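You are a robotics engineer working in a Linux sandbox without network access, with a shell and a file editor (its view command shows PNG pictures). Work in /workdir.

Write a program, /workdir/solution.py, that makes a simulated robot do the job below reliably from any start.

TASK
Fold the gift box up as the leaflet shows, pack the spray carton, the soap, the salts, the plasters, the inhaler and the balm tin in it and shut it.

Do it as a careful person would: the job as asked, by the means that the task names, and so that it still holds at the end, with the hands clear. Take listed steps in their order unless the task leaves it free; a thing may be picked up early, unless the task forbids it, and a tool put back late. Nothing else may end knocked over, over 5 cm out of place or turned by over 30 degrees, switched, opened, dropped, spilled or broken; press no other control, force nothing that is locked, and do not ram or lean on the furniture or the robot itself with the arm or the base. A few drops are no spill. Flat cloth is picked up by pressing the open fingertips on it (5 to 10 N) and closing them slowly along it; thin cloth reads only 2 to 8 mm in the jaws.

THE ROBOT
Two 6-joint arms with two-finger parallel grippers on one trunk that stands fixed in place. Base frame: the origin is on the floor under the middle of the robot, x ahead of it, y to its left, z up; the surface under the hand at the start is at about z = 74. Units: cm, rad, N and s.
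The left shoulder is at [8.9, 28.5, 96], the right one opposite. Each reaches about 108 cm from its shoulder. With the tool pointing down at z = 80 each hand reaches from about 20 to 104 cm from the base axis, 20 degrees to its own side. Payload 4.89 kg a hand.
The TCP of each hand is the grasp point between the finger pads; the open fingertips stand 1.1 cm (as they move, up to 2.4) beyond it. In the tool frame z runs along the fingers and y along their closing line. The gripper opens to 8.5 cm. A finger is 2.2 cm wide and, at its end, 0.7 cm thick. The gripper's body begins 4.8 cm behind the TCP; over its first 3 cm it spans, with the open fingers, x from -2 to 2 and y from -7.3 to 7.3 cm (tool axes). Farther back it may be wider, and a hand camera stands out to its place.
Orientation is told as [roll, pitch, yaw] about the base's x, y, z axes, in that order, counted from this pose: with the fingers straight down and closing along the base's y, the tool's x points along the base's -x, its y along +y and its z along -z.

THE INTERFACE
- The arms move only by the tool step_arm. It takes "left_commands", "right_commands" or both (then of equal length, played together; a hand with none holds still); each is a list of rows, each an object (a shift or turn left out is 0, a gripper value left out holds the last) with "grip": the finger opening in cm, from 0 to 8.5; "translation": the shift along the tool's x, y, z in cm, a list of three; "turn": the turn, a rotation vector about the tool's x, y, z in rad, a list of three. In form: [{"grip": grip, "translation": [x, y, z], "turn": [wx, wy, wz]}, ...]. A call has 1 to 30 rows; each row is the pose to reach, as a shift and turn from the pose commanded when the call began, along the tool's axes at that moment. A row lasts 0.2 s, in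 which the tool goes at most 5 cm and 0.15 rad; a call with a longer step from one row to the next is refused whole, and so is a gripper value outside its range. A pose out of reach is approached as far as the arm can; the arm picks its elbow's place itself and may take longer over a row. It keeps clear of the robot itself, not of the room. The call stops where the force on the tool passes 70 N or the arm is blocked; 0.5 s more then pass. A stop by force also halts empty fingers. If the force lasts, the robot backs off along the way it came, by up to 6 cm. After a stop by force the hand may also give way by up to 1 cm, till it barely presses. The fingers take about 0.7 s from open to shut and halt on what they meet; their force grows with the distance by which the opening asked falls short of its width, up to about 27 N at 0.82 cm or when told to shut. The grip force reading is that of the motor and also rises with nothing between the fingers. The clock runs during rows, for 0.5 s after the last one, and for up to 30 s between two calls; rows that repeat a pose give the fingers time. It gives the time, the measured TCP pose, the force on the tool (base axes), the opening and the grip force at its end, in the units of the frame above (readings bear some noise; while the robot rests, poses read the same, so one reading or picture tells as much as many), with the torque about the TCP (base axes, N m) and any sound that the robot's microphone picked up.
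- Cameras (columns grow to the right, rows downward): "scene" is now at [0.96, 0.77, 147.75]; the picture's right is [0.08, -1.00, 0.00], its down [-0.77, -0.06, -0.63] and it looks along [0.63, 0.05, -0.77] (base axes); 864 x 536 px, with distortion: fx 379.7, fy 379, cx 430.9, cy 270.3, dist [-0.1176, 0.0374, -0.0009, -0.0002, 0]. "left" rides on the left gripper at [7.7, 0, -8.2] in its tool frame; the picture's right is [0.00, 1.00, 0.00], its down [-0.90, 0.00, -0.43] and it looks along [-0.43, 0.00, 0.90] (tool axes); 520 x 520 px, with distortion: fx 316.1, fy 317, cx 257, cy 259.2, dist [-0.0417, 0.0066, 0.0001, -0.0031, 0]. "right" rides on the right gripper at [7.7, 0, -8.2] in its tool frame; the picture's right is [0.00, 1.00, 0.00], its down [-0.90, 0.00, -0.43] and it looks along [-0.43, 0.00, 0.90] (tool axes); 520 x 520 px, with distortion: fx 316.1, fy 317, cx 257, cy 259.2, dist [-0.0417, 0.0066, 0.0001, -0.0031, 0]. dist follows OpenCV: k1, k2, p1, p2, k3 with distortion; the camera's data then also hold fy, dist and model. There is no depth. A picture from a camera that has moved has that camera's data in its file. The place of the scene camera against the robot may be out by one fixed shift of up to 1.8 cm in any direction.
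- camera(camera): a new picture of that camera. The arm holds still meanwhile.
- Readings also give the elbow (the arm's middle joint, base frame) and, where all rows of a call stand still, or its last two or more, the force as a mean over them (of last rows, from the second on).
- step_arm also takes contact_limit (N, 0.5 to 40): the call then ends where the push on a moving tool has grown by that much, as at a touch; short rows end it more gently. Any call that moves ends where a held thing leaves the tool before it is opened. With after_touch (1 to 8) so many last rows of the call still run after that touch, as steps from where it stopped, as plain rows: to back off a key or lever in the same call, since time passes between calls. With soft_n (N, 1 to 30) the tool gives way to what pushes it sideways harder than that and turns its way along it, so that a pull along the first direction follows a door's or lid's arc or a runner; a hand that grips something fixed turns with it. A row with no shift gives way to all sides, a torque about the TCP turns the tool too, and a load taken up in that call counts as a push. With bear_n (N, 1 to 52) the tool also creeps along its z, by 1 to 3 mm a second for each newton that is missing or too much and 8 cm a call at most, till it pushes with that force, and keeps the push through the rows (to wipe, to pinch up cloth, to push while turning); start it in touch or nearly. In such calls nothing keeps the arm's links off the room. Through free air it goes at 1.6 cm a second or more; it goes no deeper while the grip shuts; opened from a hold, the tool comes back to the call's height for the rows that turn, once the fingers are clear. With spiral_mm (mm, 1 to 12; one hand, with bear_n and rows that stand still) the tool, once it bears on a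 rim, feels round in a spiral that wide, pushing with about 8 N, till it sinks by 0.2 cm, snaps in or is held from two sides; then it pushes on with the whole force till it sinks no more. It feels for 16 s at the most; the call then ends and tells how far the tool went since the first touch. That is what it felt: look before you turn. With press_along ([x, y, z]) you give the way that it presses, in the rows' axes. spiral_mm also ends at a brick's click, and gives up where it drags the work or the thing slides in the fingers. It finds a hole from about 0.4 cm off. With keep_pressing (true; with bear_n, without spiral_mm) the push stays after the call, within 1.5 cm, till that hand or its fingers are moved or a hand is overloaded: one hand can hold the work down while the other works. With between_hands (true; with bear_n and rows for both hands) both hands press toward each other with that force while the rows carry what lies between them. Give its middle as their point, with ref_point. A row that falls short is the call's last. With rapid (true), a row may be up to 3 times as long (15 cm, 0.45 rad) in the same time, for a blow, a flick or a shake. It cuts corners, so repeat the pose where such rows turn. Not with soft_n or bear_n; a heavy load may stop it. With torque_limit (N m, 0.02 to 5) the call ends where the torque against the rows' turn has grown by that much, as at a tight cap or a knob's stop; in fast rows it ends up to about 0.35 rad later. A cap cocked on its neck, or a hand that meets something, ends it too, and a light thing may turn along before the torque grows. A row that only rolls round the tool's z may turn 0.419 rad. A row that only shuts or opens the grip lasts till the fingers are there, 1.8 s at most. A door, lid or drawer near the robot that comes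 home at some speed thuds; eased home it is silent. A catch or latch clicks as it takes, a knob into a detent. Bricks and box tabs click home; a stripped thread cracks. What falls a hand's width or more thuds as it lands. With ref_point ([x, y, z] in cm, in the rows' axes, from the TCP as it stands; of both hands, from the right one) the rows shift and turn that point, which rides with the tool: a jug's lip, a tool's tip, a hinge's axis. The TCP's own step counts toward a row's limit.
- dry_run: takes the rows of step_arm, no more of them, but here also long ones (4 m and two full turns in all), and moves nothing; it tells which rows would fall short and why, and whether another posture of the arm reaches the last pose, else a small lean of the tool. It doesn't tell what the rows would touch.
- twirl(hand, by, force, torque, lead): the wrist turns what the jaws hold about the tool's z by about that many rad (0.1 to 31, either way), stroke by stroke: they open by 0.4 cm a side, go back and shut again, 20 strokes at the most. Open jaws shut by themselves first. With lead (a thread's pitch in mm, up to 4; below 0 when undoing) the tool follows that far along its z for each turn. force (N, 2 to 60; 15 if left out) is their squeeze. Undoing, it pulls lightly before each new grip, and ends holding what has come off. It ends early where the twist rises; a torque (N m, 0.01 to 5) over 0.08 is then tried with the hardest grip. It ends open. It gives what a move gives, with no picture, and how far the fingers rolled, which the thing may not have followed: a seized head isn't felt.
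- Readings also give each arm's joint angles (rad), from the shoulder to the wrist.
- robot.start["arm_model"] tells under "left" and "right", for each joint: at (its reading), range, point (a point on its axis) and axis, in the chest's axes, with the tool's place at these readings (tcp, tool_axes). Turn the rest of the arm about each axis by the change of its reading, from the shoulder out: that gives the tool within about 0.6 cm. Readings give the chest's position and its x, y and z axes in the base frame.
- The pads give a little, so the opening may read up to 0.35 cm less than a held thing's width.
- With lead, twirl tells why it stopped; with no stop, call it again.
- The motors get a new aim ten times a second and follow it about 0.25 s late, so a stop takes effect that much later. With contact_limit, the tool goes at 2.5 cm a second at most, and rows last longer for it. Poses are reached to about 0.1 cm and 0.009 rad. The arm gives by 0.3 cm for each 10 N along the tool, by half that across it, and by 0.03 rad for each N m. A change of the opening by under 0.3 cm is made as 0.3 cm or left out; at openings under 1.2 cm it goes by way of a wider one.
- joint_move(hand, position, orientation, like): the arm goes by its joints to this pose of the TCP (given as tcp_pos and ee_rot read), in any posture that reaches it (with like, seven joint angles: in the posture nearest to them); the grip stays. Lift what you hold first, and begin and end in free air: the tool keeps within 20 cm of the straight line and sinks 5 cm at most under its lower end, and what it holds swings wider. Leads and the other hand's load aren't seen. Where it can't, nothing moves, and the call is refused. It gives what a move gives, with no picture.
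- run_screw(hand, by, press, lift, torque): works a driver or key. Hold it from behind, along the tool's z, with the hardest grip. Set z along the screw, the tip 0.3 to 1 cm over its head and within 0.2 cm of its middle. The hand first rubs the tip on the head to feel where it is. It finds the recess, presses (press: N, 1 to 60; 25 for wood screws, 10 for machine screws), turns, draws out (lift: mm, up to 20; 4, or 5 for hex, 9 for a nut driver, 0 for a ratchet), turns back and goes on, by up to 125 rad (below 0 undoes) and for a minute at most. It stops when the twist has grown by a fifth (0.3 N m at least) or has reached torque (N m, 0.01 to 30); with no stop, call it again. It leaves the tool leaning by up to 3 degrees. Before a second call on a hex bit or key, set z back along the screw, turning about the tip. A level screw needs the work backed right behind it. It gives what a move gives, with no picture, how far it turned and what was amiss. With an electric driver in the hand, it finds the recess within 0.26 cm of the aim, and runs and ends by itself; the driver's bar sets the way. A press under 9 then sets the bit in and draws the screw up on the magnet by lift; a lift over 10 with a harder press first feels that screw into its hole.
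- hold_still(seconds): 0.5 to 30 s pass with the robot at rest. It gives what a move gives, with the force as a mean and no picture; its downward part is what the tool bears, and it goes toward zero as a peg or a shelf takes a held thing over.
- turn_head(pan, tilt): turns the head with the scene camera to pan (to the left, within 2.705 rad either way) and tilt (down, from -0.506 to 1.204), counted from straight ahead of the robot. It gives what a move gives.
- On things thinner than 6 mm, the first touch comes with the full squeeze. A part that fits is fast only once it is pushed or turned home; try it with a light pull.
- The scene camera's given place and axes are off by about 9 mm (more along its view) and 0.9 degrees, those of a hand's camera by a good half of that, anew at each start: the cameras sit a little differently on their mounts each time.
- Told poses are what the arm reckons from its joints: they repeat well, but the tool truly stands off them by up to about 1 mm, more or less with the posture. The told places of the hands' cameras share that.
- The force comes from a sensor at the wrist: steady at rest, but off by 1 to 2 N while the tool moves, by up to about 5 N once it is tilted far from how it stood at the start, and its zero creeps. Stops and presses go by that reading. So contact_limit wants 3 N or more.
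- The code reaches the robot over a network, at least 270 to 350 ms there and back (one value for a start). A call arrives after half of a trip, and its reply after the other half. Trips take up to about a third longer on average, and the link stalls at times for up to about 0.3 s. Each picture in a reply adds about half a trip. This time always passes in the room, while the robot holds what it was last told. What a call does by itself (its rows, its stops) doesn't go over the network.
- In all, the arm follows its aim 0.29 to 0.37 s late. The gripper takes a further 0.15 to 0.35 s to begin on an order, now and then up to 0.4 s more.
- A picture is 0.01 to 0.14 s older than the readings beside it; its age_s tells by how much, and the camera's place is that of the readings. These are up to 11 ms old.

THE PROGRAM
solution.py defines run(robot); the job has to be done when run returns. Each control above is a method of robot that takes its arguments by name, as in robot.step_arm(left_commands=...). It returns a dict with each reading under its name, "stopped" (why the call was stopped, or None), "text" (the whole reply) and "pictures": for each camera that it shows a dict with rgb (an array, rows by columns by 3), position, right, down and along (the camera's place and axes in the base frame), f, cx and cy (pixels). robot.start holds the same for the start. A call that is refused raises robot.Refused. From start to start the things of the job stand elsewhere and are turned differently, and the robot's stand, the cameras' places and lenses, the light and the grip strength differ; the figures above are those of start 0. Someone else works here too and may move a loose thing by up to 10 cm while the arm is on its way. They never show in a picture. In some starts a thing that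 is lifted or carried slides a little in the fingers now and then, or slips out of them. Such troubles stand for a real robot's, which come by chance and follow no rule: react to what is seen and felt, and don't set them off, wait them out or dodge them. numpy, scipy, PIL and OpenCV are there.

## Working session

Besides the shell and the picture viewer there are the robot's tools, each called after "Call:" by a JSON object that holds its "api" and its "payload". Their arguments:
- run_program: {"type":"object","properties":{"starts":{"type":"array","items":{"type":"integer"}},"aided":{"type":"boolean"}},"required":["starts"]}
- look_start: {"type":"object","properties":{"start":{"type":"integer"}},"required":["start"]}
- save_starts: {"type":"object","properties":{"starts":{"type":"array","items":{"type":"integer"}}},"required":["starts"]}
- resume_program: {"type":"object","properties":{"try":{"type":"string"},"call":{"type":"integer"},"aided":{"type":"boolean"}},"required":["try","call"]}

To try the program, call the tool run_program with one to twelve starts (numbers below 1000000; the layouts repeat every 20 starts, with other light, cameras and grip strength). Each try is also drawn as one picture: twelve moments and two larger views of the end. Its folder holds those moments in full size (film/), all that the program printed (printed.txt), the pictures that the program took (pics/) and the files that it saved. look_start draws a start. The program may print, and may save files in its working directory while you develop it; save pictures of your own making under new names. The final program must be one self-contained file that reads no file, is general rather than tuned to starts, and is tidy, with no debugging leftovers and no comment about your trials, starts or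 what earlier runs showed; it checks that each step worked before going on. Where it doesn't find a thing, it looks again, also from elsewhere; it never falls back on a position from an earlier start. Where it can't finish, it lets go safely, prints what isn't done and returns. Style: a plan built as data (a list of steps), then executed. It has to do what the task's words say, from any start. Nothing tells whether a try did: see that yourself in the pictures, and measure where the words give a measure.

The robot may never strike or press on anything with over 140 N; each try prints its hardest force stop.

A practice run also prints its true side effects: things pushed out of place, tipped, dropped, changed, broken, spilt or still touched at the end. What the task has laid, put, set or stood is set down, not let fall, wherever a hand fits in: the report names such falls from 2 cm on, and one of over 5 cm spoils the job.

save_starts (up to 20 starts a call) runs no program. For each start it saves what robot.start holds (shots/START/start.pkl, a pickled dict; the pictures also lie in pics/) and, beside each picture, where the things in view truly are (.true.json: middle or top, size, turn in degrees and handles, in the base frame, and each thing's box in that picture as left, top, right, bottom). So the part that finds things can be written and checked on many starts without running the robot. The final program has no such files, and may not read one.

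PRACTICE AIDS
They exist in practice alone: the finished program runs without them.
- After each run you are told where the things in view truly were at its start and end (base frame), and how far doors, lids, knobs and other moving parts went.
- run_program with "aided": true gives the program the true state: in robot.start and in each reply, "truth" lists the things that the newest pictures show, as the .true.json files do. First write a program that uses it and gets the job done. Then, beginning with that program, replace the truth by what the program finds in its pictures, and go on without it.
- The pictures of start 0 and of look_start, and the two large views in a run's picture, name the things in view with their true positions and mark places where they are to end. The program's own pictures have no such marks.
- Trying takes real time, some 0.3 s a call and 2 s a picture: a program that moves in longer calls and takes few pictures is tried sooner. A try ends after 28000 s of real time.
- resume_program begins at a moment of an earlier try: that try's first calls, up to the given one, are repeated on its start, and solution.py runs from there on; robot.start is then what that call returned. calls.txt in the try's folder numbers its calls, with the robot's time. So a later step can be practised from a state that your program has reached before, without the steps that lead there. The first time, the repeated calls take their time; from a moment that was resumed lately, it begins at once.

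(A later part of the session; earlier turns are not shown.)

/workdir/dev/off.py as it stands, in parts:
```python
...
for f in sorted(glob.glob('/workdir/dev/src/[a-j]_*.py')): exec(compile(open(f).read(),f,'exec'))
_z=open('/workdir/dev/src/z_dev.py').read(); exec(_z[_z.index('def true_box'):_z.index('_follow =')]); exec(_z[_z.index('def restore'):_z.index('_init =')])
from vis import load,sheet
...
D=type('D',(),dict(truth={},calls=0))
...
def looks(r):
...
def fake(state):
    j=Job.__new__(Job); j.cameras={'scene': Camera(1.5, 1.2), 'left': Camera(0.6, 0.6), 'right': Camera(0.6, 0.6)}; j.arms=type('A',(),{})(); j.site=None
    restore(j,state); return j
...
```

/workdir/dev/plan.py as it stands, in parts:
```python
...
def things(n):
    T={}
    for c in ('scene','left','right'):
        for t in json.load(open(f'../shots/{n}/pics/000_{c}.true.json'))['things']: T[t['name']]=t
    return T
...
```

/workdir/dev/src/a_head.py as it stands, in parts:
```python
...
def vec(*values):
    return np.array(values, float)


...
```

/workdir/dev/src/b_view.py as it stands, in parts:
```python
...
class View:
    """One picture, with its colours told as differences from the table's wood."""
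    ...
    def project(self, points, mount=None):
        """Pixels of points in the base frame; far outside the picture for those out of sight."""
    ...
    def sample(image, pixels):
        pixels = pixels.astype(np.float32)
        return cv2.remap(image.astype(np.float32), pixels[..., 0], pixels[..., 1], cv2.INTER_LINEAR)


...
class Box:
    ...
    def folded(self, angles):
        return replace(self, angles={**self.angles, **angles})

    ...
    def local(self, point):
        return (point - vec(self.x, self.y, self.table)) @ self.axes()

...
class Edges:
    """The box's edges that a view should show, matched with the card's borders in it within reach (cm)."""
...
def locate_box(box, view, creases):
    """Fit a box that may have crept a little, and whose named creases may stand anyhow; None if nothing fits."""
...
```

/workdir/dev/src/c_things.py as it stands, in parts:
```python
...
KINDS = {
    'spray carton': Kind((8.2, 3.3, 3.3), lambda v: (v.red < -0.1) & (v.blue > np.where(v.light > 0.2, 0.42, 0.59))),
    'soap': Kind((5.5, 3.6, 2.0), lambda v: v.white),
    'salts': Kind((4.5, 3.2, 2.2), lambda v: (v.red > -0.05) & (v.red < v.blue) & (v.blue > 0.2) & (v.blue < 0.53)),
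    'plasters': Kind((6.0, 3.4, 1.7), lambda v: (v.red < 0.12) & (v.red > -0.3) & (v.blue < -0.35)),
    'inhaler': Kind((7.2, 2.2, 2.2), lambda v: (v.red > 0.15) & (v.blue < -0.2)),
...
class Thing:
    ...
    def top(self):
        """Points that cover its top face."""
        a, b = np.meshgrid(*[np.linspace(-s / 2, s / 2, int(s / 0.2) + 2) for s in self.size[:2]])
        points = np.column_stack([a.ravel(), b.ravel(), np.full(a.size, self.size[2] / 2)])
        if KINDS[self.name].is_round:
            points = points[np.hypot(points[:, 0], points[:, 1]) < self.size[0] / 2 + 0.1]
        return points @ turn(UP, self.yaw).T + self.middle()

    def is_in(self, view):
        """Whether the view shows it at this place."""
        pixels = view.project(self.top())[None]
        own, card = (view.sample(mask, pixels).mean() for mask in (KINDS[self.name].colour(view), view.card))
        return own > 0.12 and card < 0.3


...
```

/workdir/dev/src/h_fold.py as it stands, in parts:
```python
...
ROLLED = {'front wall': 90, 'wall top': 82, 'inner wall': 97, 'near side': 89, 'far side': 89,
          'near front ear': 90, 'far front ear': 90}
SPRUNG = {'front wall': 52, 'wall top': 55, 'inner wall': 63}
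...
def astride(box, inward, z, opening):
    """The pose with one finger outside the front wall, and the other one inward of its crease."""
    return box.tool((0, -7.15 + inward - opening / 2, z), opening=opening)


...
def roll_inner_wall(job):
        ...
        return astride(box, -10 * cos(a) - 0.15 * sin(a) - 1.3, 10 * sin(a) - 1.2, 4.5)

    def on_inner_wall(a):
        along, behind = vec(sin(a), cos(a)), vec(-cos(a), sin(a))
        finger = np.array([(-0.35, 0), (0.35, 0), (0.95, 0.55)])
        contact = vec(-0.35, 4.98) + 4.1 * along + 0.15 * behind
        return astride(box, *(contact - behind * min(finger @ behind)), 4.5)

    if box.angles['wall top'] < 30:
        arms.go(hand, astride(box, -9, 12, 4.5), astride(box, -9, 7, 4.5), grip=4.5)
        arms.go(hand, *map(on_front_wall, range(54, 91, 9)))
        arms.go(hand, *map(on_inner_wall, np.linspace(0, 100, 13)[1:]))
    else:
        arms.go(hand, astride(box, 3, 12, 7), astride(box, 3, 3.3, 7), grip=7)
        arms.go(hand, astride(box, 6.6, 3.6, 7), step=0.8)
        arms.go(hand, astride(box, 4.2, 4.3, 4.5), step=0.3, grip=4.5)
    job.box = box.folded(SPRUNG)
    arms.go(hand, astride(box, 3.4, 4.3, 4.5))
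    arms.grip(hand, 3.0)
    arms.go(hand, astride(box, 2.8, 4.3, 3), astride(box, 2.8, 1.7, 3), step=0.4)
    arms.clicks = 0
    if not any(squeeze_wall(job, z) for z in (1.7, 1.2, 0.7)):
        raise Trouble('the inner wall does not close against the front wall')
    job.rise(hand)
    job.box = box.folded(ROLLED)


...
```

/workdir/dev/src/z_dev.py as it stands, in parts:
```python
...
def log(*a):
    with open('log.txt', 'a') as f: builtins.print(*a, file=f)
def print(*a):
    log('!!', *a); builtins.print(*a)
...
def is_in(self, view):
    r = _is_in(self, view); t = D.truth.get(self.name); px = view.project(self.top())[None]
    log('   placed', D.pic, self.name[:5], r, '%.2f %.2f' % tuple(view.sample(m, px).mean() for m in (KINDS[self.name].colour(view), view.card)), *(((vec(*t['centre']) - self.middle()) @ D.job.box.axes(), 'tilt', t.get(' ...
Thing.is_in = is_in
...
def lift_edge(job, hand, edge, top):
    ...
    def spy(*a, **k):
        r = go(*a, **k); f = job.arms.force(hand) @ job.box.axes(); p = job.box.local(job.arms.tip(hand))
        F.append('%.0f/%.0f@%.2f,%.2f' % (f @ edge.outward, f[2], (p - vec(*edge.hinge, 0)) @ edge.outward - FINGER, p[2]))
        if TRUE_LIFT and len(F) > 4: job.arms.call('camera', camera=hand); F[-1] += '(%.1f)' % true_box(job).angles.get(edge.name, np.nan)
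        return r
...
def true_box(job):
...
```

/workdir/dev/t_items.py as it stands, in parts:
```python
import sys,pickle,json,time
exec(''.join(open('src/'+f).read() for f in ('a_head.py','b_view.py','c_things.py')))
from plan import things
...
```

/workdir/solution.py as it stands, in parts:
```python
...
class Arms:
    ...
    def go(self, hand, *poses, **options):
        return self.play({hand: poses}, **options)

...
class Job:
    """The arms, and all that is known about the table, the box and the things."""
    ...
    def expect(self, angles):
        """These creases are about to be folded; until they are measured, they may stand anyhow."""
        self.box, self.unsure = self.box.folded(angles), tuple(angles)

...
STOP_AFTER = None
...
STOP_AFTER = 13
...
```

```bash
cd /workdir/dev; cat > t_spr.py <<'E'
from off import *
for r,cs in (('056_start14',(227,246,250,315,318,322,325)),('056_start17',(192,211,280,283,287,290))):
    for l in looks(r):
        if l['call'] in cs:
            D.truth=l['truth']; j=fake(l['state']); t=true_box(j); v=View(l['pic'],j.cameras[l['camera']])
            b=locate_box(j.box.folded(SPRUNG),v,tuple(SPRUNG))
            print(r,l['call'],l['camera'],'true',[round(t.angles.get(n,-1)) for n in SPRUNG],b and ([round(b.angles[n]) for n in SPRUNG],t.local(vec(b.x,b.y,74))[:2],Edges(b,v,0.2).found,Edges(b,v,0.2).missing))
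E
python3 t_spr.py
```

```text
056_start14 227 left true [90, 70, 109] ([86, 70, 19], array([0.01, 0.19]), 59, 1)
056_start14 246 right true [90, 70, 108] ([89, 32, 62], array([0.05, 0.07]), 176, 3)
056_start14 250 left true [90, 70, 107] ([89, 57, 63], array([0.07, 0.2 ]), 66, 3)
056_start14 315 right true [-1, 56, 63] ([53, 58, 65], array([0.08, 0.06]), 160, 5)
056_start14 318 right true [-1, 56, 63] ([53, 57, 65], array([0.07, 0.04]), 184, 1)
056_start14 322 left true [52, 56, 63] ([52, 45, 63], array([0.17, 0.09]), 102, 2)
056_start14 325 left true [52, -1, 63] ([51, 54, 63], array([0.1 , 0.12]), 112, 8)
056_start17 192 left true [90, 70, 109] ([86, 47, 53], array([ 0.17, -0.16]), 71, 14)
056_start17 211 right true [90, 70, 107] ([89, 30, 65], array([ 0.12, -0.06]), 172, 2)
056_start17 280 right true [-1, 55, 63] ([52, 57, 66], array([ 0.14, -0.14]), 151, 9)
056_start17 283 right true [-1, 55, 63] ([53, 56, 64], array([ 0.13, -0.17]), 181, 1)
056_start17 287 left true [52, 55, 63] ([51, 49, 58], array([ 0.27, -0.16]), 107, 3)
056_start17 290 left true [52, -1, 63] ([51, 51, 65], array([ 0.23, -0.17]), 114, 0)
```

```bash
cd /workdir/dev; python3 - <<'E'
def sub(f,a,b):
    s=open('src/'+f).read(); assert s.count(a)==1,(f,a,s.count(a)); open('src/'+f,'w').write(s.replace(a,b))
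sub('h_fold.py',"if box.angles['wall top'] < 30:","if box.angles['wall top'] + box.angles['inner wall'] < 50:")
sub('h_fold.py',"""    job.box = box.folded(SPRUNG)
    arms.go(hand, astride(box, 3.4""","""    job.expect(SPRUNG)
    arms.go(hand, astride(box, 3.4""")
sub('h_fold.py',"    job.box = box.folded(ROLLED)\n","    job.box, job.unsure = box.folded(ROLLED), ()\n")
sub('h_fold.py',"""    job.box = box.folded(SPRUNG)
    roll_inner""","""    job.expect(SPRUNG)
    roll_inner""")
E
./mk dev from=056_start14:14; cat >> ../solution.py <<'E'

RESUME = (12, RESUME[1]); STOP_AFTER = 13
_run = run
_init2 = Job.__init__
def init2(self, robot):
    _init2(self, robot); self.expect(SPRUNG)
Job.__init__ = init2
E
```

```text
056_start14 call 341
```

Call:
{"api": "resume_program", "payload": {"try": "056_start14", "call": 341, "aided": true}}

```text
start 14: the program ran to its end; ended at 891 s after 33 calls; force stops 0; side effects: gift box is still touched; picture: runs/059_start14/film.png
truly, at the start (base frame, cm): gift box middle [47.4, -7.6, 74.1], turned -169.0 degrees; spray carton middle [42.0, 22.5, 75.6], turned -38.0 degrees; gift box inside top [47.4, -7.7, 74.3], turned -169.0 degrees; soap middle [62.7, 23.9, 75.0], turned -180.0 degrees; salts middle [62.2, -43.6, 75.1], turned -131.0 degrees; plasters middle [69.7, -37.3, 74.8], turned -59.0 degrees; inhaler middle [37.2, -39.6, 75.1], turned -100.0 degrees; balm tin middle [39.5, 30.9, 74.9], turned 22.0 degrees; gift box left front ear middle [57.2, 4.4, 74.1], turned to -0.0 degrees (shut 90.0, open 0.0); gift box inner wall middle [44.4, 7.1, 74.1], turned to -0.0 degrees (shut 90.0, open 0.0); gift box wall top middle [44.9, 4.5, 74.1], turned to -0.0 degrees (shut 90.0, open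 0.0); gift box front wall middle [45.5, 1.8, 74.1], turned to -0.0 degrees (shut 90.0, open 0.0); gift box lid middle [51.1, -25.8, 74.1], turned to -0.0 degrees (shut 90.0, open 0.0); gift box left side middle [59.2, -5.2, 74.1], turned to 0.0 degrees (shut 90.0, open 0.0); gift box lid flap middle [52.8, -34.3, 74.1], turned to 0.0 degrees (shut 90.0, open 0.0); gift box left lid wing middle [61.9, -23.9, 74.1], turned to 0.0 degrees (shut 90.0, open 0.0)
truly, at the end (base frame, cm): gift box middle [47.4, -8.1, 74.1], turned -167.0 degrees; spray carton middle [42.0, 22.5, 75.6], turned -38.0 degrees; gift box inside top [47.4, -8.3, 74.3], turned -167.0 degrees; soap middle [62.7, 23.9, 75.0], turned -180.0 degrees; inhaler middle [37.2, -39.6, 75.1], turned -100.0 degrees; balm tin middle [39.5, 30.9, 74.9], turned 22.0 degrees; gift box back wall middle [49.5, -17.5, 74.1], turned to 0.2 degrees (shut 90.0, open 0.0); gift box left back ear middle [55.8, -13.5, 76.6], turned to 86.1 degrees (shut 90.0, open 0.0); gift box right back ear middle [42.1, -16.5, 76.6], turned to 85.3 degrees (shut 90.0, open 0.0); gift box wall top middle [45.9, -1.5, 79.0], turned to 81.6 degrees (shut 90.0, open 0.0); gift box left side middle [56.9, -6.0, 76.6], turned to 88.8 degrees (shut 90.0, open 0.0); gift box right side middle [37.9, -10.3, 76.6], turned to 88.8 degrees (shut 90.0, open 0.0); gift box inner wall middle [46.0, -1.8, 76.7], turned to 97.4 degrees (shut 90.0, open 0.0); gift box front wall middle [45.8, -1.1, 76.6], turned to 89.5 degrees (shut 90.0, open 0.0); gift box right front ear middle [39.3, -2.9, 76.6], turned to 89.6 degrees (shut 90.0, open 0.0); gift box lid middle [51.5, -26.3, 74.2], turned to -0.2 degrees (shut 90.0, open 0.0)
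truly, parts that move: gift box left front ear turns from 90 (shut) to 0 (open) degrees: -0 at the start, -0 to 91.3 on the way, 89.6 at the end; gift box inner wall turns from 90 (shut) to 0 (open) degrees: -0 at the start, -0 to 110.8 on the way, 97.4 at the end; gift box wall top turns from 90 (shut) to 0 (open) degrees: -0 at the start, -0 to 81.6 on the way, 81.6 at the end; gift box front wall turns from 90 (shut) to 0 (open) degrees: -0 at the start, -0 to 90.5 on the way, 89.5 at the end; gift box lid turns from 90 (shut) to 0 (open) degrees: -0 at the start, -0.3 to -0 on the way, -0.2 at the end; gift box left side turns from 90 (shut) to 0 (open) degrees: 0 at the start, 0 to 90.2 on the way, 88.8 at the end; gift box lid flap turns from 90 (shut) to 0 (open) degrees: 0 at the start, 0 to 0 on the way, 0 at the end; gift box left lid wing turns from 90 (shut) to 0 (open) degrees: 0 at the start, 0 to 0 on the way, 0 at the end
```

```bash
cd /workdir/dev; cat $(ls -d ../runs/* | tail -1)/log.txt | cut -c1-150
```

```text
12 roll the inner wall over: call 341 t 818
   pic 344 ok 156 5 err 0.07 0.08 -0.5  | fw=53 | wt=58 | iw=64
   pic 348 ok 80 1 err 0.10 0.13 -0.4  | fw=54 | wt=57 | iw=63
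13 click the tabs home: call 368 t 880
   pic 370 ok 63 4 err 0.10 0.19 -0.1 wt 82/76 iw 97/103
   372 heard: click, click
```

```bash
cd /workdir/dev; awk '/^23 /,/^24 /' ../runs/056_start6/log.txt | cut -c1-150; awk '$1>=338 && $1<=346' ../runs/056_start6/calls.txt | tr '\n' ';'; echo; grep -h -B3 -A3 "slipped out" ../runs/04*/log.txt | cut -c1-130 | head -20; grep -h "placed" ../runs/056*/log.txt ../runs/047*/log.txt | awk '{print $3,$5,$6}' | sort | awk '{a[$1]=a[$1]" "$2"/"$3} END{for(k in a)print k,a[k]}'; ./lk 056_start6 301,344,345,346,347,348,349 3 1
```

```text
23 pack the spray carton: call 333 t 854
   seat 342 spray 0.00 [ 0.23 -0.02  0.02] tilt 0
   stop 343 stopped in row 3 (left hand): the held thing left the tool; the commanded pose is now the 
!! pack the spray carton: it has slipped out of the fingers
!! the spray carton is not in the fingers
   seat 355 spray 0.00 [0.22 0.02 0.08] tilt 0
   pic 358 ok 81 10 err 0.23 0.08 0.2 wt 87/81
   seat 358 spray 0.00 [ 0.16  0.05 -0.01] tilt 0
   placed 363 spray True 0.85 0.00 [-0.16 -0.08 -0.06] tilt 0
24 shut the lid: call 363 t 913
338 868.3 s camera;339 870.6 s step_arm;340 872.8 s step_arm;341 874.6 s step_arm;342 874.9 s camera;343 877.0 s step_arm;344 878.4 s step_arm;345 879.7 s hold_still;346 880.9 s step_arm;
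21 pack the plasters: call 394 t 976
   seat 402 plast -0.10 [-0.1   0.06 -0.04] tilt 0
   stop 404 stopped in row 6 (right hand): the held thing left the tool; the commanded pose is now the
!! pack the plasters: it has slipped out of the fingers
!! the plasters is not in the fingers
   seat 416 plast -0.00 [ 0.    0.07 -0.1 ] tilt 0
   pic 419 ok 53 16 err -0.11 -0.17 0.3 wt 86/81
salts  0.57/0.04 0.67/0.03 0.83/0.06 0.83/0.07 0.90/0.07 0.91/0.00 0.91/0.01 0.94/0.00
balm  0.74/0.01 0.75/0.01 0.76/0.03 0.77/0.02 0.78/0.00 0.78/0.00 0.78/0.01 0.78/0.01
plast  0.90/0.00 0.92/0.07 0.97/0.00 0.97/0.00 0.97/0.01 0.98/0.00 0.98/0.00 0.98/0.01
spray  0.67/0.00 0.80/0.00 0.82/0.00 0.85/0.00 0.87/0.04 0.88/0.00 0.89/0.00 0.93/0.00
soap  0.87/0.07 0.88/0.08 0.89/0.05 0.92/0.06 0.92/0.06 0.92/0.08 0.94/0.03 0.97/0.04
inhal  0.13/0.02 0.18/0.00 0.20/0.00 0.21/0.00 0.34/0.00 0.36/0.00 0.59/0.00 0.66/0.02
[301, 349]
```

View /tmp/a.png

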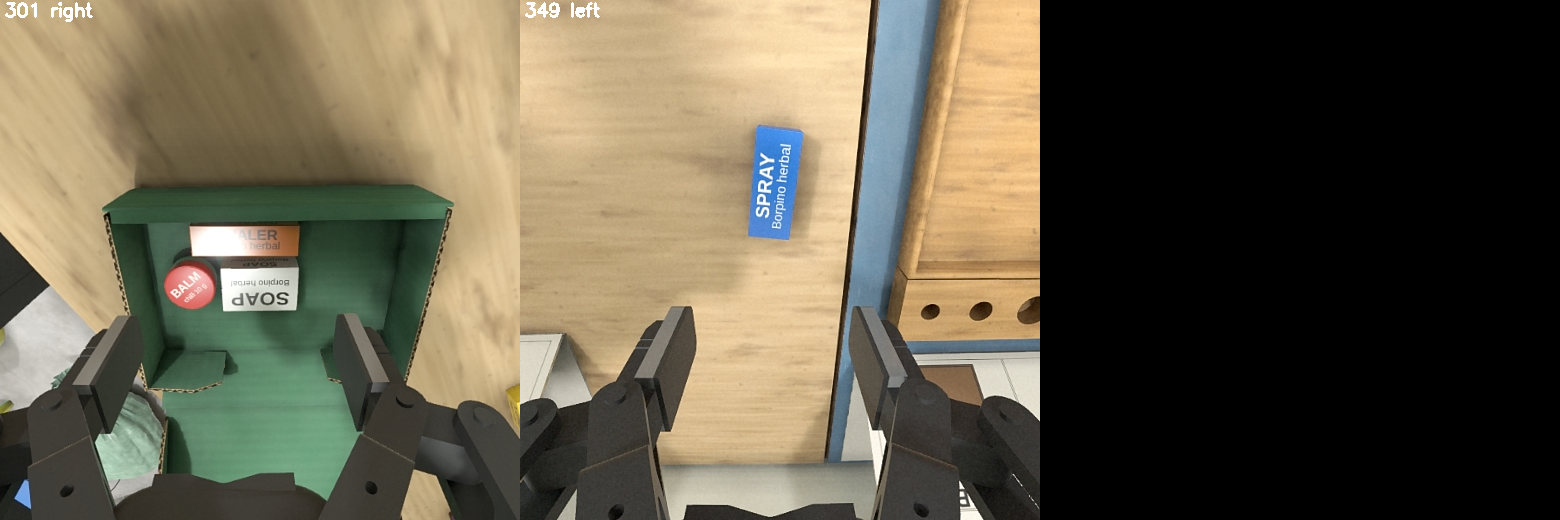

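```bash
cd /workdir/dev; cat > t_in.py <<'E'
from off import *
import re
for d in sorted(glob.glob('/workdir/runs/056*')+glob.glob('/workdir/runs/047*')):
    calls={int(m[1]):m[2] for m in re.finditer(r'placed (\d+) (\w+)',open(d+'/log.txt').read())}
    out=[]
    for l in looks(d.split('/')[-1]):
        if l['call'] in calls:
            j=fake(l['state']); v=View(l['pic'],j.cameras[l['camera']]); n=[k for k in KINDS if k.startswith(calls[l['call']])][0]
            px=v.project(j.things[n].top())[None]; c=KINDS[n].colour(v)
            out.append('%s %.2f/%.2f'%(n[:3],v.sample(c|v.glare&~v.card,px).mean(),v.sample(c|v.glare|v.white,px).mean()))
    print(d[-11:],*out)
E
python3 t_in.py
```

```text
047_start10 soa 0.94/0.94 bal 0.92/0.92 inh 0.81/0.83 pla 0.98/0.98 sal 0.94/0.97 spr 0.99/0.99
047_start11
047_start12 soa 0.92/0.92 bal 0.95/0.95 inh 0.87/0.87 pla 0.92/0.92 sal 1.00/1.00 spr 0.96/0.96
047_start13 soa 0.92/0.92 bal 0.94/0.94 inh 0.90/0.90 pla 0.97/0.97 sal 0.94/0.95 spr 0.95/0.95
047_start14
/047_start9 soa 0.92/0.92 bal 0.94/0.94 inh 0.91/0.91 pla 0.97/0.97 sal 1.00/1.00 spr 0.96/0.96
056_start11 soa 0.88/0.88 bal 0.92/0.92 inh 0.82/0.82 pla 0.98/0.98 sal 0.92/0.92 spr 0.95/0.95
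056_start14
056_start16 soa 0.89/0.89 bal 0.94/0.94 inh 0.93/0.94 pla 0.98/0.98 sal 0.92/0.95 spr 0.98/0.98
056_start17
/056_start2 soa 0.97/0.97 bal 0.95/0.95 inh 0.68/0.68 pla 0.91/0.91 sal 0.94/0.99 spr 0.99/0.99
/056_start6 soa 0.87/0.87 bal 0.92/0.92 inh 0.85/0.85 pla 0.98/0.98 sal 0.96/0.97 spr 0.98/0.98
```

```bash
cd /workdir/dev; python3 - <<'E'
def sub(f,a,b):
    s=open('src/'+f).read(); assert s.count(a)==1,(f,a,s.count(a)); open('src/'+f,'w').write(s.replace(a,b))
sub('c_things.py','''        own, card = (view.sample(mask, pixels).mean() for mask in (KINDS[self.name].colour(view), view.card))
        return own > 0.12 and card < 0.3''','''        own = KINDS[self.name].colour(view) | view.glare
        return view.sample(own, pixels).mean() > 0.3 and view.sample(view.card, pixels).mean() < 0.3''')
sub('z_dev.py',"(KINDS[self.name].colour(view), view.card)","(KINDS[self.name].colour(view) | view.glare, view.card)")
sub('z_dev.py',"len(F) > 4","len(F) > 5")
E
./mk dev
```

```text
(no output)
```

Call:
{"api": "run_program", "payload": {"starts": [13,14,15,17,18,19], "aided": true}}

```text
start 13: the program ran to its end; ended at 584 s after 248 calls; force stops 0; side effects: none; picture: runs/060_start13/film.png
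truly, at the start (base frame, cm): gift box middle [59.9, -2.7, 74.1], turned 15.0 degrees; spray carton middle [73.8, 37.6, 75.6], turned 119.0 degrees; gift box inside top [59.9, -2.6, 74.3], turned 15.0 degrees; soap middle [85.3, 33.6, 75.0], turned 48.0 degrees; salts middle [61.2, -31.4, 75.1], turned -95.0 degrees; plasters middle [81.9, -28.3, 74.8], turned 45.0 degrees; inhaler middle [49.6, -31.0, 75.1], turned -116.0 degrees; balm tin middle [61.2, 32.1, 74.9], turned -145.0 degrees; gift box inner wall middle [63.9, -17.2, 74.1], turned to 0.0 degrees (shut 90.0, open 0.0); gift box wall top middle [63.2, -14.6, 74.1], turned to -0.0 degrees (shut 90.0, open 0.0); gift box left front ear middle [50.9, -15.3, 74.1], turned to -0.0 degrees (shut 90.0, open 0.0); gift box front wall middle [62.5, -12.0, 74.1], turned to -0.0 degrees (shut 90.0, open 0.0); gift box right lid wing middle [65.5, 18.4, 74.1], turned to 0.0 degrees (shut 90.0, open 0.0); gift box lid flap middle [52.7, 23.5, 74.1], turned to 0.0 degrees (shut 90.0, open 0.0); gift box lid middle [55.0, 15.2, 74.1], turned to 0.0 degrees (shut 90.0, open 0.0); gift box right back ear middle [69.0, 9.6, 74.1], turned to 0.0 degrees (shut 90.0, open 0.0)
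truly, at the end (base frame, cm): gift box middle [60.4, -2.7, 74.1], turned 15.0 degrees; spray carton middle [73.8, 37.6, 75.6], turned 119.0 degrees; gift box inside top [60.4, -2.6, 74.3], turned 15.0 degrees; soap middle [85.3, 33.6, 75.0], turned 48.0 degrees; salts middle [61.2, -31.4, 75.1], turned -95.0 degrees; plasters middle [81.9, -28.3, 74.8], turned 45.0 degrees; inhaler middle [49.6, -31.0, 75.1], turned -116.0 degrees; balm tin middle [61.2, 32.1, 74.9], turned -145.0 degrees; gift box inner wall middle [62.4, -10.4, 79.5], turned to 72.7 degrees (shut 90.0, open 0.0); gift box wall top middle [63.0, -12.5, 78.3], turned to 32.9 degrees (shut 90.0, open 0.0); gift box right front ear middle [68.9, -7.8, 76.8], turned to 84.6 degrees (shut 90.0, open 0.0); purple sample bottle middle [61.6, -49.0, 77.5], turned -78.0 degrees; yellow sample bottle middle [50.6, -50.0, 77.5], turned -105.0 degrees; gift box right side middle [69.9, -0.2, 76.6], turned to 85.5 degrees (shut 90.0, open 0.0); gift box right back ear middle [65.6, 5.8, 76.7], turned to 87.5 degrees (shut 90.0, open 0.0); gift box front wall middle [62.6, -11.1, 76.1], turned to 52.1 degrees (shut 90.0, open 0.0)
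truly, parts that move: gift box inner wall turns from 90 (shut) to 0 (open) degrees: 0 at the start, 0 to 126.7 on the way, 72.7 at the end; gift box wall top turns from 90 (shut) to 0 (open) degrees: -0 at the start, -0 to 58.9 on the way, 32.9 at the end; gift box left front ear turns from 90 (shut) to 0 (open) degrees: -0 at the start, -12.2 to 145.2 on the way, 86.5 at the end; gift box front wall turns from 90 (shut) to 0 (open) degrees: -0 at the start, -0.2 to 90.7 on the way, 52.1 at the end; gift box right lid wing turns from 90 (shut) to 0 (open) degrees: 0 at the start, 0 to 0 on the way, 0 at the end; gift box lid flap turns from 90 (shut) to 0 (open) degrees: 0 at the start, 0 to 0 on the way, -0 at the end; gift box lid turns from 90 (shut) to 0 (open) degrees: 0 at the start, -0.2 to 0 on the way, -0.2 at the end; gift box right back ear turns from 90 (shut) to 0 (open) degrees: 0 at the start, -18.6 to 146.9 on the way, 87.5 at the end
fold the near side up: the finger does not find the edge of the near side
click the tabs home: the box is not where or as it should be
click the tabs home: the box is not where or as it should be
click the tabs home: the box is not where or as it should be
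click the tabs home: the box is not where or as it should be
click the tabs home: the box is not where or as it should be
Not done: click the tabs home; fold the far wing in; fold the near wing in; fold the flap in; raise the back wall and the lid; pack the soap; pack the balm tin; pack the inhaler; pack the plasters; pack the salts; pack the spray carton; shut the lid

start 14: the program ran to its end; ended at 1197 s after 492 calls; force stops 0; side effects: none; picture: runs/060_start14/film.png
truly, at the start (base frame, cm): gift box middle [47.4, -7.6, 74.1], turned -169.0 degrees; spray carton middle [42.0, 22.5, 75.6], turned -38.0 degrees; gift box inside top [47.4, -7.7, 74.3], turned -169.0 degrees; soap middle [62.7, 23.9, 75.0], turned -180.0 degrees; salts middle [62.2, -43.6, 75.1], turned -131.0 degrees; plasters middle [69.7, -37.3, 74.8], turned -59.0 degrees; inhaler middle [37.2, -39.6, 75.1], turned -100.0 degrees; balm tin middle [39.5, 30.9, 74.9], turned 22.0 degrees; gift box left front ear middle [57.2, 4.4, 74.1], turned to -0.0 degrees (shut 90.0, open 0.0); gift box inner wall middle [44.4, 7.1, 74.1], turned to -0.0 degrees (shut 90.0, open 0.0); gift box wall top middle [44.9, 4.5, 74.1], turned to -0.0 degrees (shut 90.0, open 0.0); gift box front wall middle [45.5, 1.8, 74.1], turned to -0.0 degrees (shut 90.0, open 0.0); gift box lid middle [51.1, -25.8, 74.1], turned to -0.0 degrees (shut 90.0, open 0.0); gift box left side middle [59.2, -5.2, 74.1], turned to 0.0 degrees (shut 90.0, open 0.0); gift box lid flap middle [52.8, -34.3, 74.1], turned to 0.0 degrees (shut 90.0, open 0.0); gift box left lid wing middle [61.9, -23.9, 74.1], turned to 0.0 degrees (shut 90.0, open 0.0)
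truly, at the end (base frame, cm): gift box middle [47.1, -8.1, 74.1], turned -168.0 degrees; gift box inside top [47.1, -8.2, 74.3], turned -168.0 degrees; yellow sample bottle middle [40.6, -60.0, 77.5], turned -105.0 degrees; purple sample bottle middle [51.6, -59.0, 77.5], turned -78.0 degrees; red sample bottle middle [45.6, -67.0, 77.5], turned -87.0 degrees; gift box wall top middle [45.6, -1.4, 79.0], turned to 81.1 degrees (shut 90.0, open 0.0); gift box right back ear middle [41.7, -16.2, 76.6], turned to 89.7 degrees (shut 90.0, open 0.0); gift box front wall middle [45.5, -1.0, 76.6], turned to 89.5 degrees (shut 90.0, open 0.0); gift box inner wall middle [45.7, -1.7, 76.7], turned to 98.0 degrees (shut 90.0, open 0.0); gift box back wall middle [48.6, -15.2, 76.6], turned to 87.6 degrees (shut 90.0, open 0.0); gift box lid flap middle [45.8, -2.2, 76.3], turned to 84.4 degrees (shut 90.0, open 0.0); wooden tray middle [50.0, 51.8, 75.5], turned -90.0 degrees; green sample bottle middle [57.6, -68.0, 77.5], turned -96.0 degrees; gift box right lid wing middle [38.4, -10.5, 76.8], turned to 97.7 degrees (shut 90.0, open 0.0); blue sample bottle middle [39.6, -74.0, 77.5], turned -69.0 degrees; gift box right side middle [37.6, -10.1, 76.6], turned to 89.7 degrees (shut 90.0, open 0.0)
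truly, parts that move: gift box left front ear turns from 90 (shut) to 0 (open) degrees: -0 at the start, -18 to 144.9 on the way, 89.6 at the end; gift box inner wall turns from 90 (shut) to 0 (open) degrees: -0 at the start, -0 to 111 on the way, 98 at the end; gift box wall top turns from 90 (shut) to 0 (open) degrees: -0 at the start, -0 to 97.9 on the way, 81.1 at the end; gift box front wall turns from 90 (shut) to 0 (open) degrees: -0 at the start, -0.2 to 90.7 on the way, 89.5 at the end; gift box lid turns from 90 (shut) to 0 (open) degrees: -0 at the start, -0.2 to 95.2 on the way, 95.2 at the end; gift box left side turns from 90 (shut) to 0 (open) degrees: 0 at the start, 0 to 142.5 on the way, 88.8 at the end; gift box lid flap turns from 90 (shut) to 0 (open) degrees: 0 at the start, 0 to 98.6 on the way, 84.4 at the end; gift box left lid wing turns from 90 (shut) to 0 (open) degrees: 0 at the start, 0 to 170.8 on the way, 99.1 at the end
fold the near side up: the finger has slipped off the near side
fold the far wing in: the finger does not find the edge of the far wing
fold the far wing in: the finger does not find the edge of the far wing
fold the near wing in: the finger does not find the edge of the near wing
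pack the balm tin: the fingers have not closed on the middle of the balm tin

start 15: the program ran to its end; ended at 553 s after 232 calls; force stops 0; side effects: none; picture: runs/060_start15/film.png
truly, at the start (base frame, cm): gift box middle [58.5, 8.1, 74.1], turned 163.0 degrees; spray carton middle [52.6, 33.6, 75.6], turned -45.0 degrees; gift box inside top [58.4, 7.9, 74.3], turned 163.0 degrees; soap middle [71.3, 31.3, 75.0], turned -88.0 degrees; salts middle [60.4, -27.2, 75.1], turned 60.0 degrees; plasters middle [74.3, -36.4, 74.8], turned 72.0 degrees; inhaler middle [49.7, -29.3, 75.1], turned 124.0 degrees; balm tin middle [66.6, 39.2, 74.9], turned 56.0 degrees; gift box inner wall middle [63.0, 22.4, 74.1], turned to -0.0 degrees (shut 90.0, open 0.0); gift box wall top middle [62.2, 19.8, 74.1], turned to -0.0 degrees (shut 90.0, open 0.0); gift box lid flap middle [50.3, -17.9, 74.1], turned to 0.0 degrees (shut 90.0, open 0.0); gift box lid middle [52.9, -9.7, 74.1], turned to -0.0 degrees (shut 90.0, open 0.0); gift box front wall middle [61.4, 17.2, 74.1], turned to -0.0 degrees (shut 90.0, open 0.0); gift box left front ear middle [72.9, 13.8, 74.1], turned to -0.0 degrees (shut 90.0, open 0.0); gift box left lid wing middle [63.3, -13.3, 74.1], turned to 0.0 degrees (shut 90.0, open 0.0); gift box right lid wing middle [42.3, -6.7, 74.1], turned to 0.0 degrees (shut 90.0, open 0.0)
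truly, at the end (base frame, cm): gift box middle [58.9, 8.1, 74.1], turned 163.0 degrees; spray carton middle [52.6, 33.6, 75.6], turned -45.0 degrees; gift box inside top [58.8, 7.9, 74.3], turned 163.0 degrees; soap middle [71.3, 31.3, 75.0], turned -88.0 degrees; salts middle [60.4, -27.2, 75.1], turned 60.0 degrees; plasters middle [74.3, -36.4, 74.8], turned 72.0 degrees; inhaler middle [49.7, -29.3, 75.1], turned 124.0 degrees; balm tin middle [66.6, 39.2, 74.9], turned 56.0 degrees; gift box inner wall middle [61.2, 15.7, 79.6], turned to 71.3 degrees (shut 90.0, open 0.0); gift box wall top middle [61.9, 17.8, 78.3], turned to 33.1 degrees (shut 90.0, open 0.0); gift box left front ear middle [67.6, 12.7, 76.8], turned to 86.5 degrees (shut 90.0, open 0.0); gift box left side middle [68.3, 5.1, 76.6], turned to 84.6 degrees (shut 90.0, open 0.0); gift box left back ear middle [63.6, -0.8, 76.8], turned to 85.7 degrees (shut 90.0, open 0.0); gift box front wall middle [61.4, 16.3, 76.1], turned to 52.2 degrees (shut 90.0, open 0.0); gift box right front ear middle [54.3, 16.8, 76.9], turned to 86.7 degrees (shut 90.0, open 0.0); gift box right back ear middle [49.9, 3.6, 76.8], turned to 86.9 degrees (shut 90.0, open 0.0)
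truly, parts that move: gift box inner wall turns from 90 (shut) to 0 (open) degrees: -0 at the start, -0 to 121.6 on the way, 71.3 at the end; gift box wall top turns from 90 (shut) to 0 (open) degrees: -0 at the start, -0 to 59.7 on the way, 33.1 at the end; gift box lid flap turns from 90 (shut) to 0 (open) degrees: 0 at the start, 0 to 0 on the way, -0 at the end; gift box lid turns from 90 (shut) to 0 (open) degrees: -0 at the start, -0.2 to -0 on the way, -0.2 at the end; gift box front wall turns from 90 (shut) to 0 (open) degrees: -0 at the start, -0.2 to 91 on the way, 52.2 at the end; gift box left front ear turns from 90 (shut) to 0 (open) degrees: -0 at the start, -13.9 to 145.1 on the way, 86.5 at the end; gift box left lid wing turns from 90 (shut) to 0 (open) degrees: 0 at the start, 0 to 0 on the way, -0 at the end; gift box right lid wing turns from 90 (shut) to 0 (open) degrees: 0 at the start, 0 to 0 on the way, 0 at the end
click the tabs home: the box is not where or as it should be
click the tabs home: the box is not where or as it should be
click the tabs home: the box is not where or as it should be
click the tabs home: the box is not where or as it should be
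click the tabs home: the box is not where or as it should be
Not done: click the tabs home; fold the far wing in; fold the near wing in; fold the flap in; raise the back wall and the lid; pack the soap; pack the balm tin; pack the inhaler; pack the plasters; pack the salts; pack the spray carton; shut the lid

start 17: the program ran to its end; ended at 682 s after 279 calls; force stops 0; side effects: none; picture: runs/060_start17/film.png
truly, at the start (base frame, cm): gift box middle [54.7, -16.0, 74.1], turned -157.0 degrees; spray carton middle [43.6, 5.3, 75.6], turned -65.0 degrees; gift box inside top [54.8, -16.1, 74.3], turned -157.0 degrees; soap middle [47.0, 18.3, 75.0], turned -67.0 degrees; salts middle [63.9, -52.8, 75.1], turned 130.0 degrees; plasters middle [73.2, -48.0, 74.8], turned -129.0 degrees; inhaler middle [44.7, -52.5, 75.1], turned 139.0 degrees; balm tin middle [75.5, 22.5, 74.9], turned -76.0 degrees; gift box right lid wing middle [52.1, -37.7, 74.1], turned to 0.0 degrees (shut 90.0, open 0.0); gift box right back ear middle [47.4, -29.5, 74.1], turned to 0.0 degrees (shut 90.0, open 0.0); yellow sample bottle middle [50.6, -65.0, 77.5], turned -105.0 degrees; gift box lid flap middle [65.5, -41.0, 74.1], turned to 0.0 degrees (shut 90.0, open 0.0); gift box lid middle [62.1, -33.1, 74.1], turned to -0.0 degrees (shut 90.0, open 0.0); purple sample bottle middle [61.6, -64.0, 77.5], turned -78.0 degrees; gift box back wall middle [58.5, -24.8, 74.1], turned to -0.0 degrees (shut 90.0, open 0.0); gift box left front ear middle [61.9, -2.3, 74.1], turned to -0.0 degrees (shut 90.0, open 0.0)
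truly, at the end (base frame, cm): gift box middle [55.4, -16.2, 74.1], turned -156.0 degrees; spray carton middle [59.0, 17.1, 75.6], turned -1.0 degrees; gift box inside top [55.5, -16.4, 74.3], turned -156.0 degrees; soap middle [47.0, 18.3, 75.0], turned -67.0 degrees; salts middle [63.9, -52.8, 75.1], turned 130.0 degrees; plasters middle [73.2, -48.0, 74.8], turned -129.0 degrees; inhaler middle [44.7, -52.5, 75.1], turned 139.0 degrees; balm tin middle [75.5, 22.5, 74.9], turned -76.0 degrees; gift box left back ear middle [64.7, -19.6, 76.8], turned to 89.2 degrees (shut 90.0, open 0.0); gift box right back ear middle [51.7, -25.5, 76.7], turned to 86.2 degrees (shut 90.0, open 0.0); gift box back wall middle [59.3, -25.0, 74.2], turned to 0.1 degrees (shut 90.0, open 0.0); gift box inner wall middle [52.1, -8.9, 79.5], turned to 72.4 degrees (shut 90.0, open 0.0); gift box right side middle [46.4, -20.2, 76.6], turned to 86.1 degrees (shut 90.0, open 0.0); gift box left side middle [64.4, -12.2, 76.6], turned to 84.7 degrees (shut 90.0, open 0.0); gift box left front ear middle [58.9, -6.9, 76.8], turned to 85.1 degrees (shut 90.0, open 0.0); gift box right front ear middle [46.2, -12.6, 76.7], turned to 84.5 degrees (shut 90.0, open 0.0)
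truly, parts that move: gift box right lid wing turns from 90 (shut) to 0 (open) degrees: 0 at the start, 0 to 0 on the way, -0 at the end; gift box right back ear turns from 90 (shut) to 0 (open) degrees: 0 at the start, -21.5 to 145 on the way, 86.2 at the end; gift box lid flap turns from 90 (shut) to 0 (open) degrees: 0 at the start, 0 to 0 on the way, -0 at the end; gift box lid turns from 90 (shut) to 0 (open) degrees: -0 at the start, -0.4 to -0 on the way, -0.1 at the end; gift box back wall turns from 90 (shut) to 0 (open) degrees: -0 at the start, -0 to 0.4 on the way, 0.1 at the end; gift box left front ear turns from 90 (shut) to 0 (open) degrees: -0 at the start, -14.4 to 143.5 on the way, 85.1 at the end; gift box front wall turns from 90 (shut) to 0 (open) degrees: -0 at the start, -0.2 to 90.6 on the way, 52 at the end; gift box wall top turns from 90 (shut) to 0 (open) degrees: -0 at the start, -0 to 58.2 on the way, 32.5 at the end
make room round the blank: the fingers meet something above the spray carton
click the tabs home: the box is not where or as it should be
click the tabs home: the box is not where or as it should be
click the tabs home: the box is not where or as it should be
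click the tabs home: the box is not where or as it should be
click the tabs home: the box is not where or as it should be
Not done: click the tabs home; fold the far wing in; fold the near wing in; fold the flap in; raise the back wall and the lid; pack the soap; pack the balm tin; pack the inhaler; pack the plasters; pack the salts; pack the spray carton; shut the lid

start 18: the program ran to its end; ended at 650 s after 271 calls; force stops 0; side effects: none; picture: runs/060_start18/film.png
truly, at the start (base frame, cm): gift box middle [67.2, 1.6, 74.1], turned -175.0 degrees; spray carton middle [66.2, 28.4, 75.6], turned -95.0 degrees; gift box inside top [67.2, 1.4, 74.3], turned -175.0 degrees; soap middle [75.7, 25.1, 75.0], turned -99.0 degrees; salts middle [90.9, -30.2, 75.1], turned 168.0 degrees; plasters middle [72.1, -46.7, 74.8], turned 132.0 degrees; inhaler middle [56.4, -41.3, 75.1], turned -106.0 degrees; balm tin middle [88.0, 33.1, 74.9], turned -128.0 degrees; gift box lid flap middle [69.4, -25.5, 74.1], turned to 0.0 degrees (shut 90.0, open 0.0); gift box right lid wing middle [57.7, -18.1, 74.1], turned to 0.0 degrees (shut 90.0, open 0.0); gift box lid middle [68.7, -16.9, 74.1], turned to -0.0 degrees (shut 90.0, open 0.0); gift box right front ear middle [54.4, 10.3, 74.1], turned to -0.0 degrees (shut 90.0, open 0.0); gift box inner wall middle [65.9, 16.6, 74.1], turned to -0.0 degrees (shut 90.0, open 0.0); gift box wall top middle [66.2, 13.9, 74.1], turned to -0.0 degrees (shut 90.0, open 0.0); purple sample bottle middle [71.6, -54.0, 77.5], turned -78.0 degrees; gift box front wall middle [66.4, 11.2, 74.1], turned to -0.0 degrees (shut 90.0, open 0.0)
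truly, at the end (base frame, cm): gift box middle [68.1, 1.6, 74.1], turned -174.0 degrees; spray carton middle [66.2, 28.4, 75.6], turned -95.0 degrees; gift box inside top [68.1, 1.5, 74.3], turned -174.0 degrees; soap middle [75.7, 25.1, 75.0], turned -99.0 degrees; plasters middle [72.1, -46.7, 74.8], turned 132.0 degrees; inhaler middle [56.4, -41.3, 75.1], turned -106.0 degrees; balm tin middle [88.0, 33.1, 74.9], turned -128.0 degrees; gift box left back ear middle [75.9, -4.6, 76.8], turned to 87.6 degrees (shut 90.0, open 0.0); gift box right back ear middle [61.6, -6.1, 76.8], turned to 85.4 degrees (shut 90.0, open 0.0); gift box back wall middle [69.0, -7.9, 74.2], turned to 0.0 degrees (shut 90.0, open 0.0); gift box inner wall middle [67.3, 9.6, 79.6], turned to 71.3 degrees (shut 90.0, open 0.0); gift box left side middle [77.9, 2.6, 76.6], turned to 83.9 degrees (shut 90.0, open 0.0); gift box right side middle [58.3, 0.6, 76.6], turned to 85.3 degrees (shut 90.0, open 0.0); gift box left front ear middle [74.3, 9.3, 76.8], turned to 86.2 degrees (shut 90.0, open 0.0); gift box right front ear middle [60.4, 8.0, 76.8], turned to 83.7 degrees (shut 90.0, open 0.0); gift box front wall middle [67.2, 10.2, 76.1], turned to 51.8 degrees (shut 90.0, open 0.0)
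truly, parts that move: gift box lid flap turns from 90 (shut) to 0 (open) degrees: 0 at the start, 0 to 0 on the way, -0 at the end; gift box right lid wing turns from 90 (shut) to 0 (open) degrees: 0 at the start, 0 to 0 on the way, 0 at the end; gift box lid turns from 90 (shut) to 0 (open) degrees: -0 at the start, -0.2 to -0 on the way, -0.1 at the end; gift box right front ear turns from 90 (shut) to 0 (open) degrees: -0 at the start, -18.1 to 141 on the way, 83.7 at the end; gift box inner wall turns from 90 (shut) to 0 (open) degrees: -0 at the start, -0 to 122 on the way, 71.3 at the end; gift box wall top turns from 90 (shut) to 0 (open) degrees: -0 at the start, -0 to 58.7 on the way, 32.6 at the end; gift box front wall turns from 90 (shut) to 0 (open) degrees: -0 at the start, -0.2 to 91 on the way, 51.8 at the end; gift box left lid wing turns from 90 (shut) to 0 (open) degrees: 0 at the start, 0 to 0 on the way, -0 at the end
raise the front wall: the finger does not find the edge of the inner wall
click the tabs home: the box is not where or as it should be
click the tabs home: the box is not where or as it should be
click the tabs home: the box is not where or as it should be
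click the tabs home: the box is not where or as it should be
click the tabs home: the box is not where or as it should be
Not done: click the tabs home; fold the far wing in; fold the near wing in; fold the flap in; raise the back wall and the lid; pack the soap; pack the balm tin; pack the inhaler; pack the plasters; pack the salts; pack the spray carton; shut the lid

start 19: the program ran to its end; ended at 630 s after 265 calls; force stops 0; side effects: none; picture: runs/060_start19/film.png
truly, at the start (base frame, cm): gift box middle [51.8, -1.6, 74.1], turned 18.0 degrees; spray carton middle [49.5, 32.3, 75.6], turned 177.0 degrees; gift box inside top [51.8, -1.5, 74.3], turned 18.0 degrees; soap middle [63.6, 20.2, 75.0], turned -66.0 degrees; salts middle [67.4, -25.1, 75.1], turned 74.0 degrees; plasters middle [57.6, -24.3, 74.8], turned 159.0 degrees; inhaler middle [46.8, -44.0, 75.1], turned -49.0 degrees; balm tin middle [67.2, 13.1, 74.9], turned 170.0 degrees; gift box right lid wing middle [56.5, 19.8, 74.1], turned to 0.0 degrees (shut 90.0, open 0.0); gift box inner wall middle [56.5, -15.9, 74.1], turned to 0.0 degrees (shut 90.0, open 0.0); gift box right back ear middle [60.4, 11.2, 74.1], turned to 0.0 degrees (shut 90.0, open 0.0); gift box wall top middle [55.6, -13.3, 74.1], turned to -0.0 degrees (shut 90.0, open 0.0); box leaflet middle [83.3, -12.8, 87.3], turned -91.0 degrees; gift box front wall middle [54.8, -10.7, 74.1], turned to -0.0 degrees (shut 90.0, open 0.0); wooden tray middle [55.0, 51.8, 75.5], turned -90.0 degrees; gift box left front ear middle [43.4, -14.6, 74.1], turned to -0.0 degrees (shut 90.0, open 0.0)
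truly, at the end (base frame, cm): gift box middle [52.1, -1.5, 74.1], turned 18.0 degrees; spray carton middle [49.5, 32.3, 75.6], turned 177.0 degrees; gift box inside top [52.1, -1.3, 74.3], turned 18.0 degrees; soap middle [71.4, 22.0, 75.0], turned -90.0 degrees; salts middle [67.4, -25.1, 75.1], turned 74.0 degrees; plasters middle [58.4, -31.5, 74.8], turned 180.0 degrees; inhaler middle [46.8, -44.0, 75.1], turned -49.0 degrees; balm tin middle [67.2, 13.1, 74.9], turned 170.0 degrees; gift box inner wall middle [54.6, -9.0, 79.5], turned to 71.0 degrees (shut 90.0, open 0.0); gift box wall top middle [55.3, -11.1, 78.3], turned to 35.2 degrees (shut 90.0, open 0.0); gift box right front ear middle [60.9, -6.0, 76.8], turned to 86.3 degrees (shut 90.0, open 0.0); gift box right side middle [61.5, 1.6, 76.6], turned to 85.5 degrees (shut 90.0, open 0.0); gift box right back ear middle [56.8, 7.4, 76.7], turned to 86.1 degrees (shut 90.0, open 0.0); gift box front wall middle [54.8, -9.7, 76.1], turned to 52.1 degrees (shut 90.0, open 0.0); gift box left front ear middle [47.7, -10.3, 76.8], turned to 86.9 degrees (shut 90.0, open 0.0); gift box left back ear middle [43.1, 3.0, 76.8], turned to 86.1 degrees (shut 90.0, open 0.0)
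truly, parts that move: gift box right lid wing turns from 90 (shut) to 0 (open) degrees: 0 at the start, 0 to 0 on the way, -0 at the end; gift box inner wall turns from 90 (shut) to 0 (open) degrees: 0 at the start, 0 to 120.7 on the way, 71 at the end; gift box right back ear turns from 90 (shut) to 0 (open) degrees: 0 at the start, -18.6 to 144.9 on the way, 86.1 at the end; gift box wall top turns from 90 (shut) to 0 (open) degrees: -0 at the start, -0 to 62.7 on the way, 35.2 at the end; gift box front wall turns from 90 (shut) to 0 (open) degrees: -0 at the start, -0.2 to 90.8 on the way, 52.1 at the end; gift box left front ear turns from 90 (shut) to 0 (open) degrees: -0 at the start, -13 to 145.7 on the way, 86.9 at the end; gift box lid turns from 90 (shut) to 0 (open) degrees: 0 at the start, -0.2 to 0 on the way, -0.2 at the end; gift box lid flap turns from 90 (shut) to 0 (open) degrees: 0 at the start, 0 to 0 on the way, -0 at the end
click the tabs home: the box is not where or as it should be
click the tabs home: the box is not where or as it should be
click the tabs home: the box is not where or as it should be
click the tabs home: the box is not where or as it should be
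click the tabs home: the box is not where or as it should be
Not done: click the tabs home; fold the far wing in; fold the near wing in; fold the flap in; raise the back wall and the lid; pack the soap; pack the balm tin; pack the inhaler; pack the plasters; pack the salts; pack the spray carton; shut the lid
```

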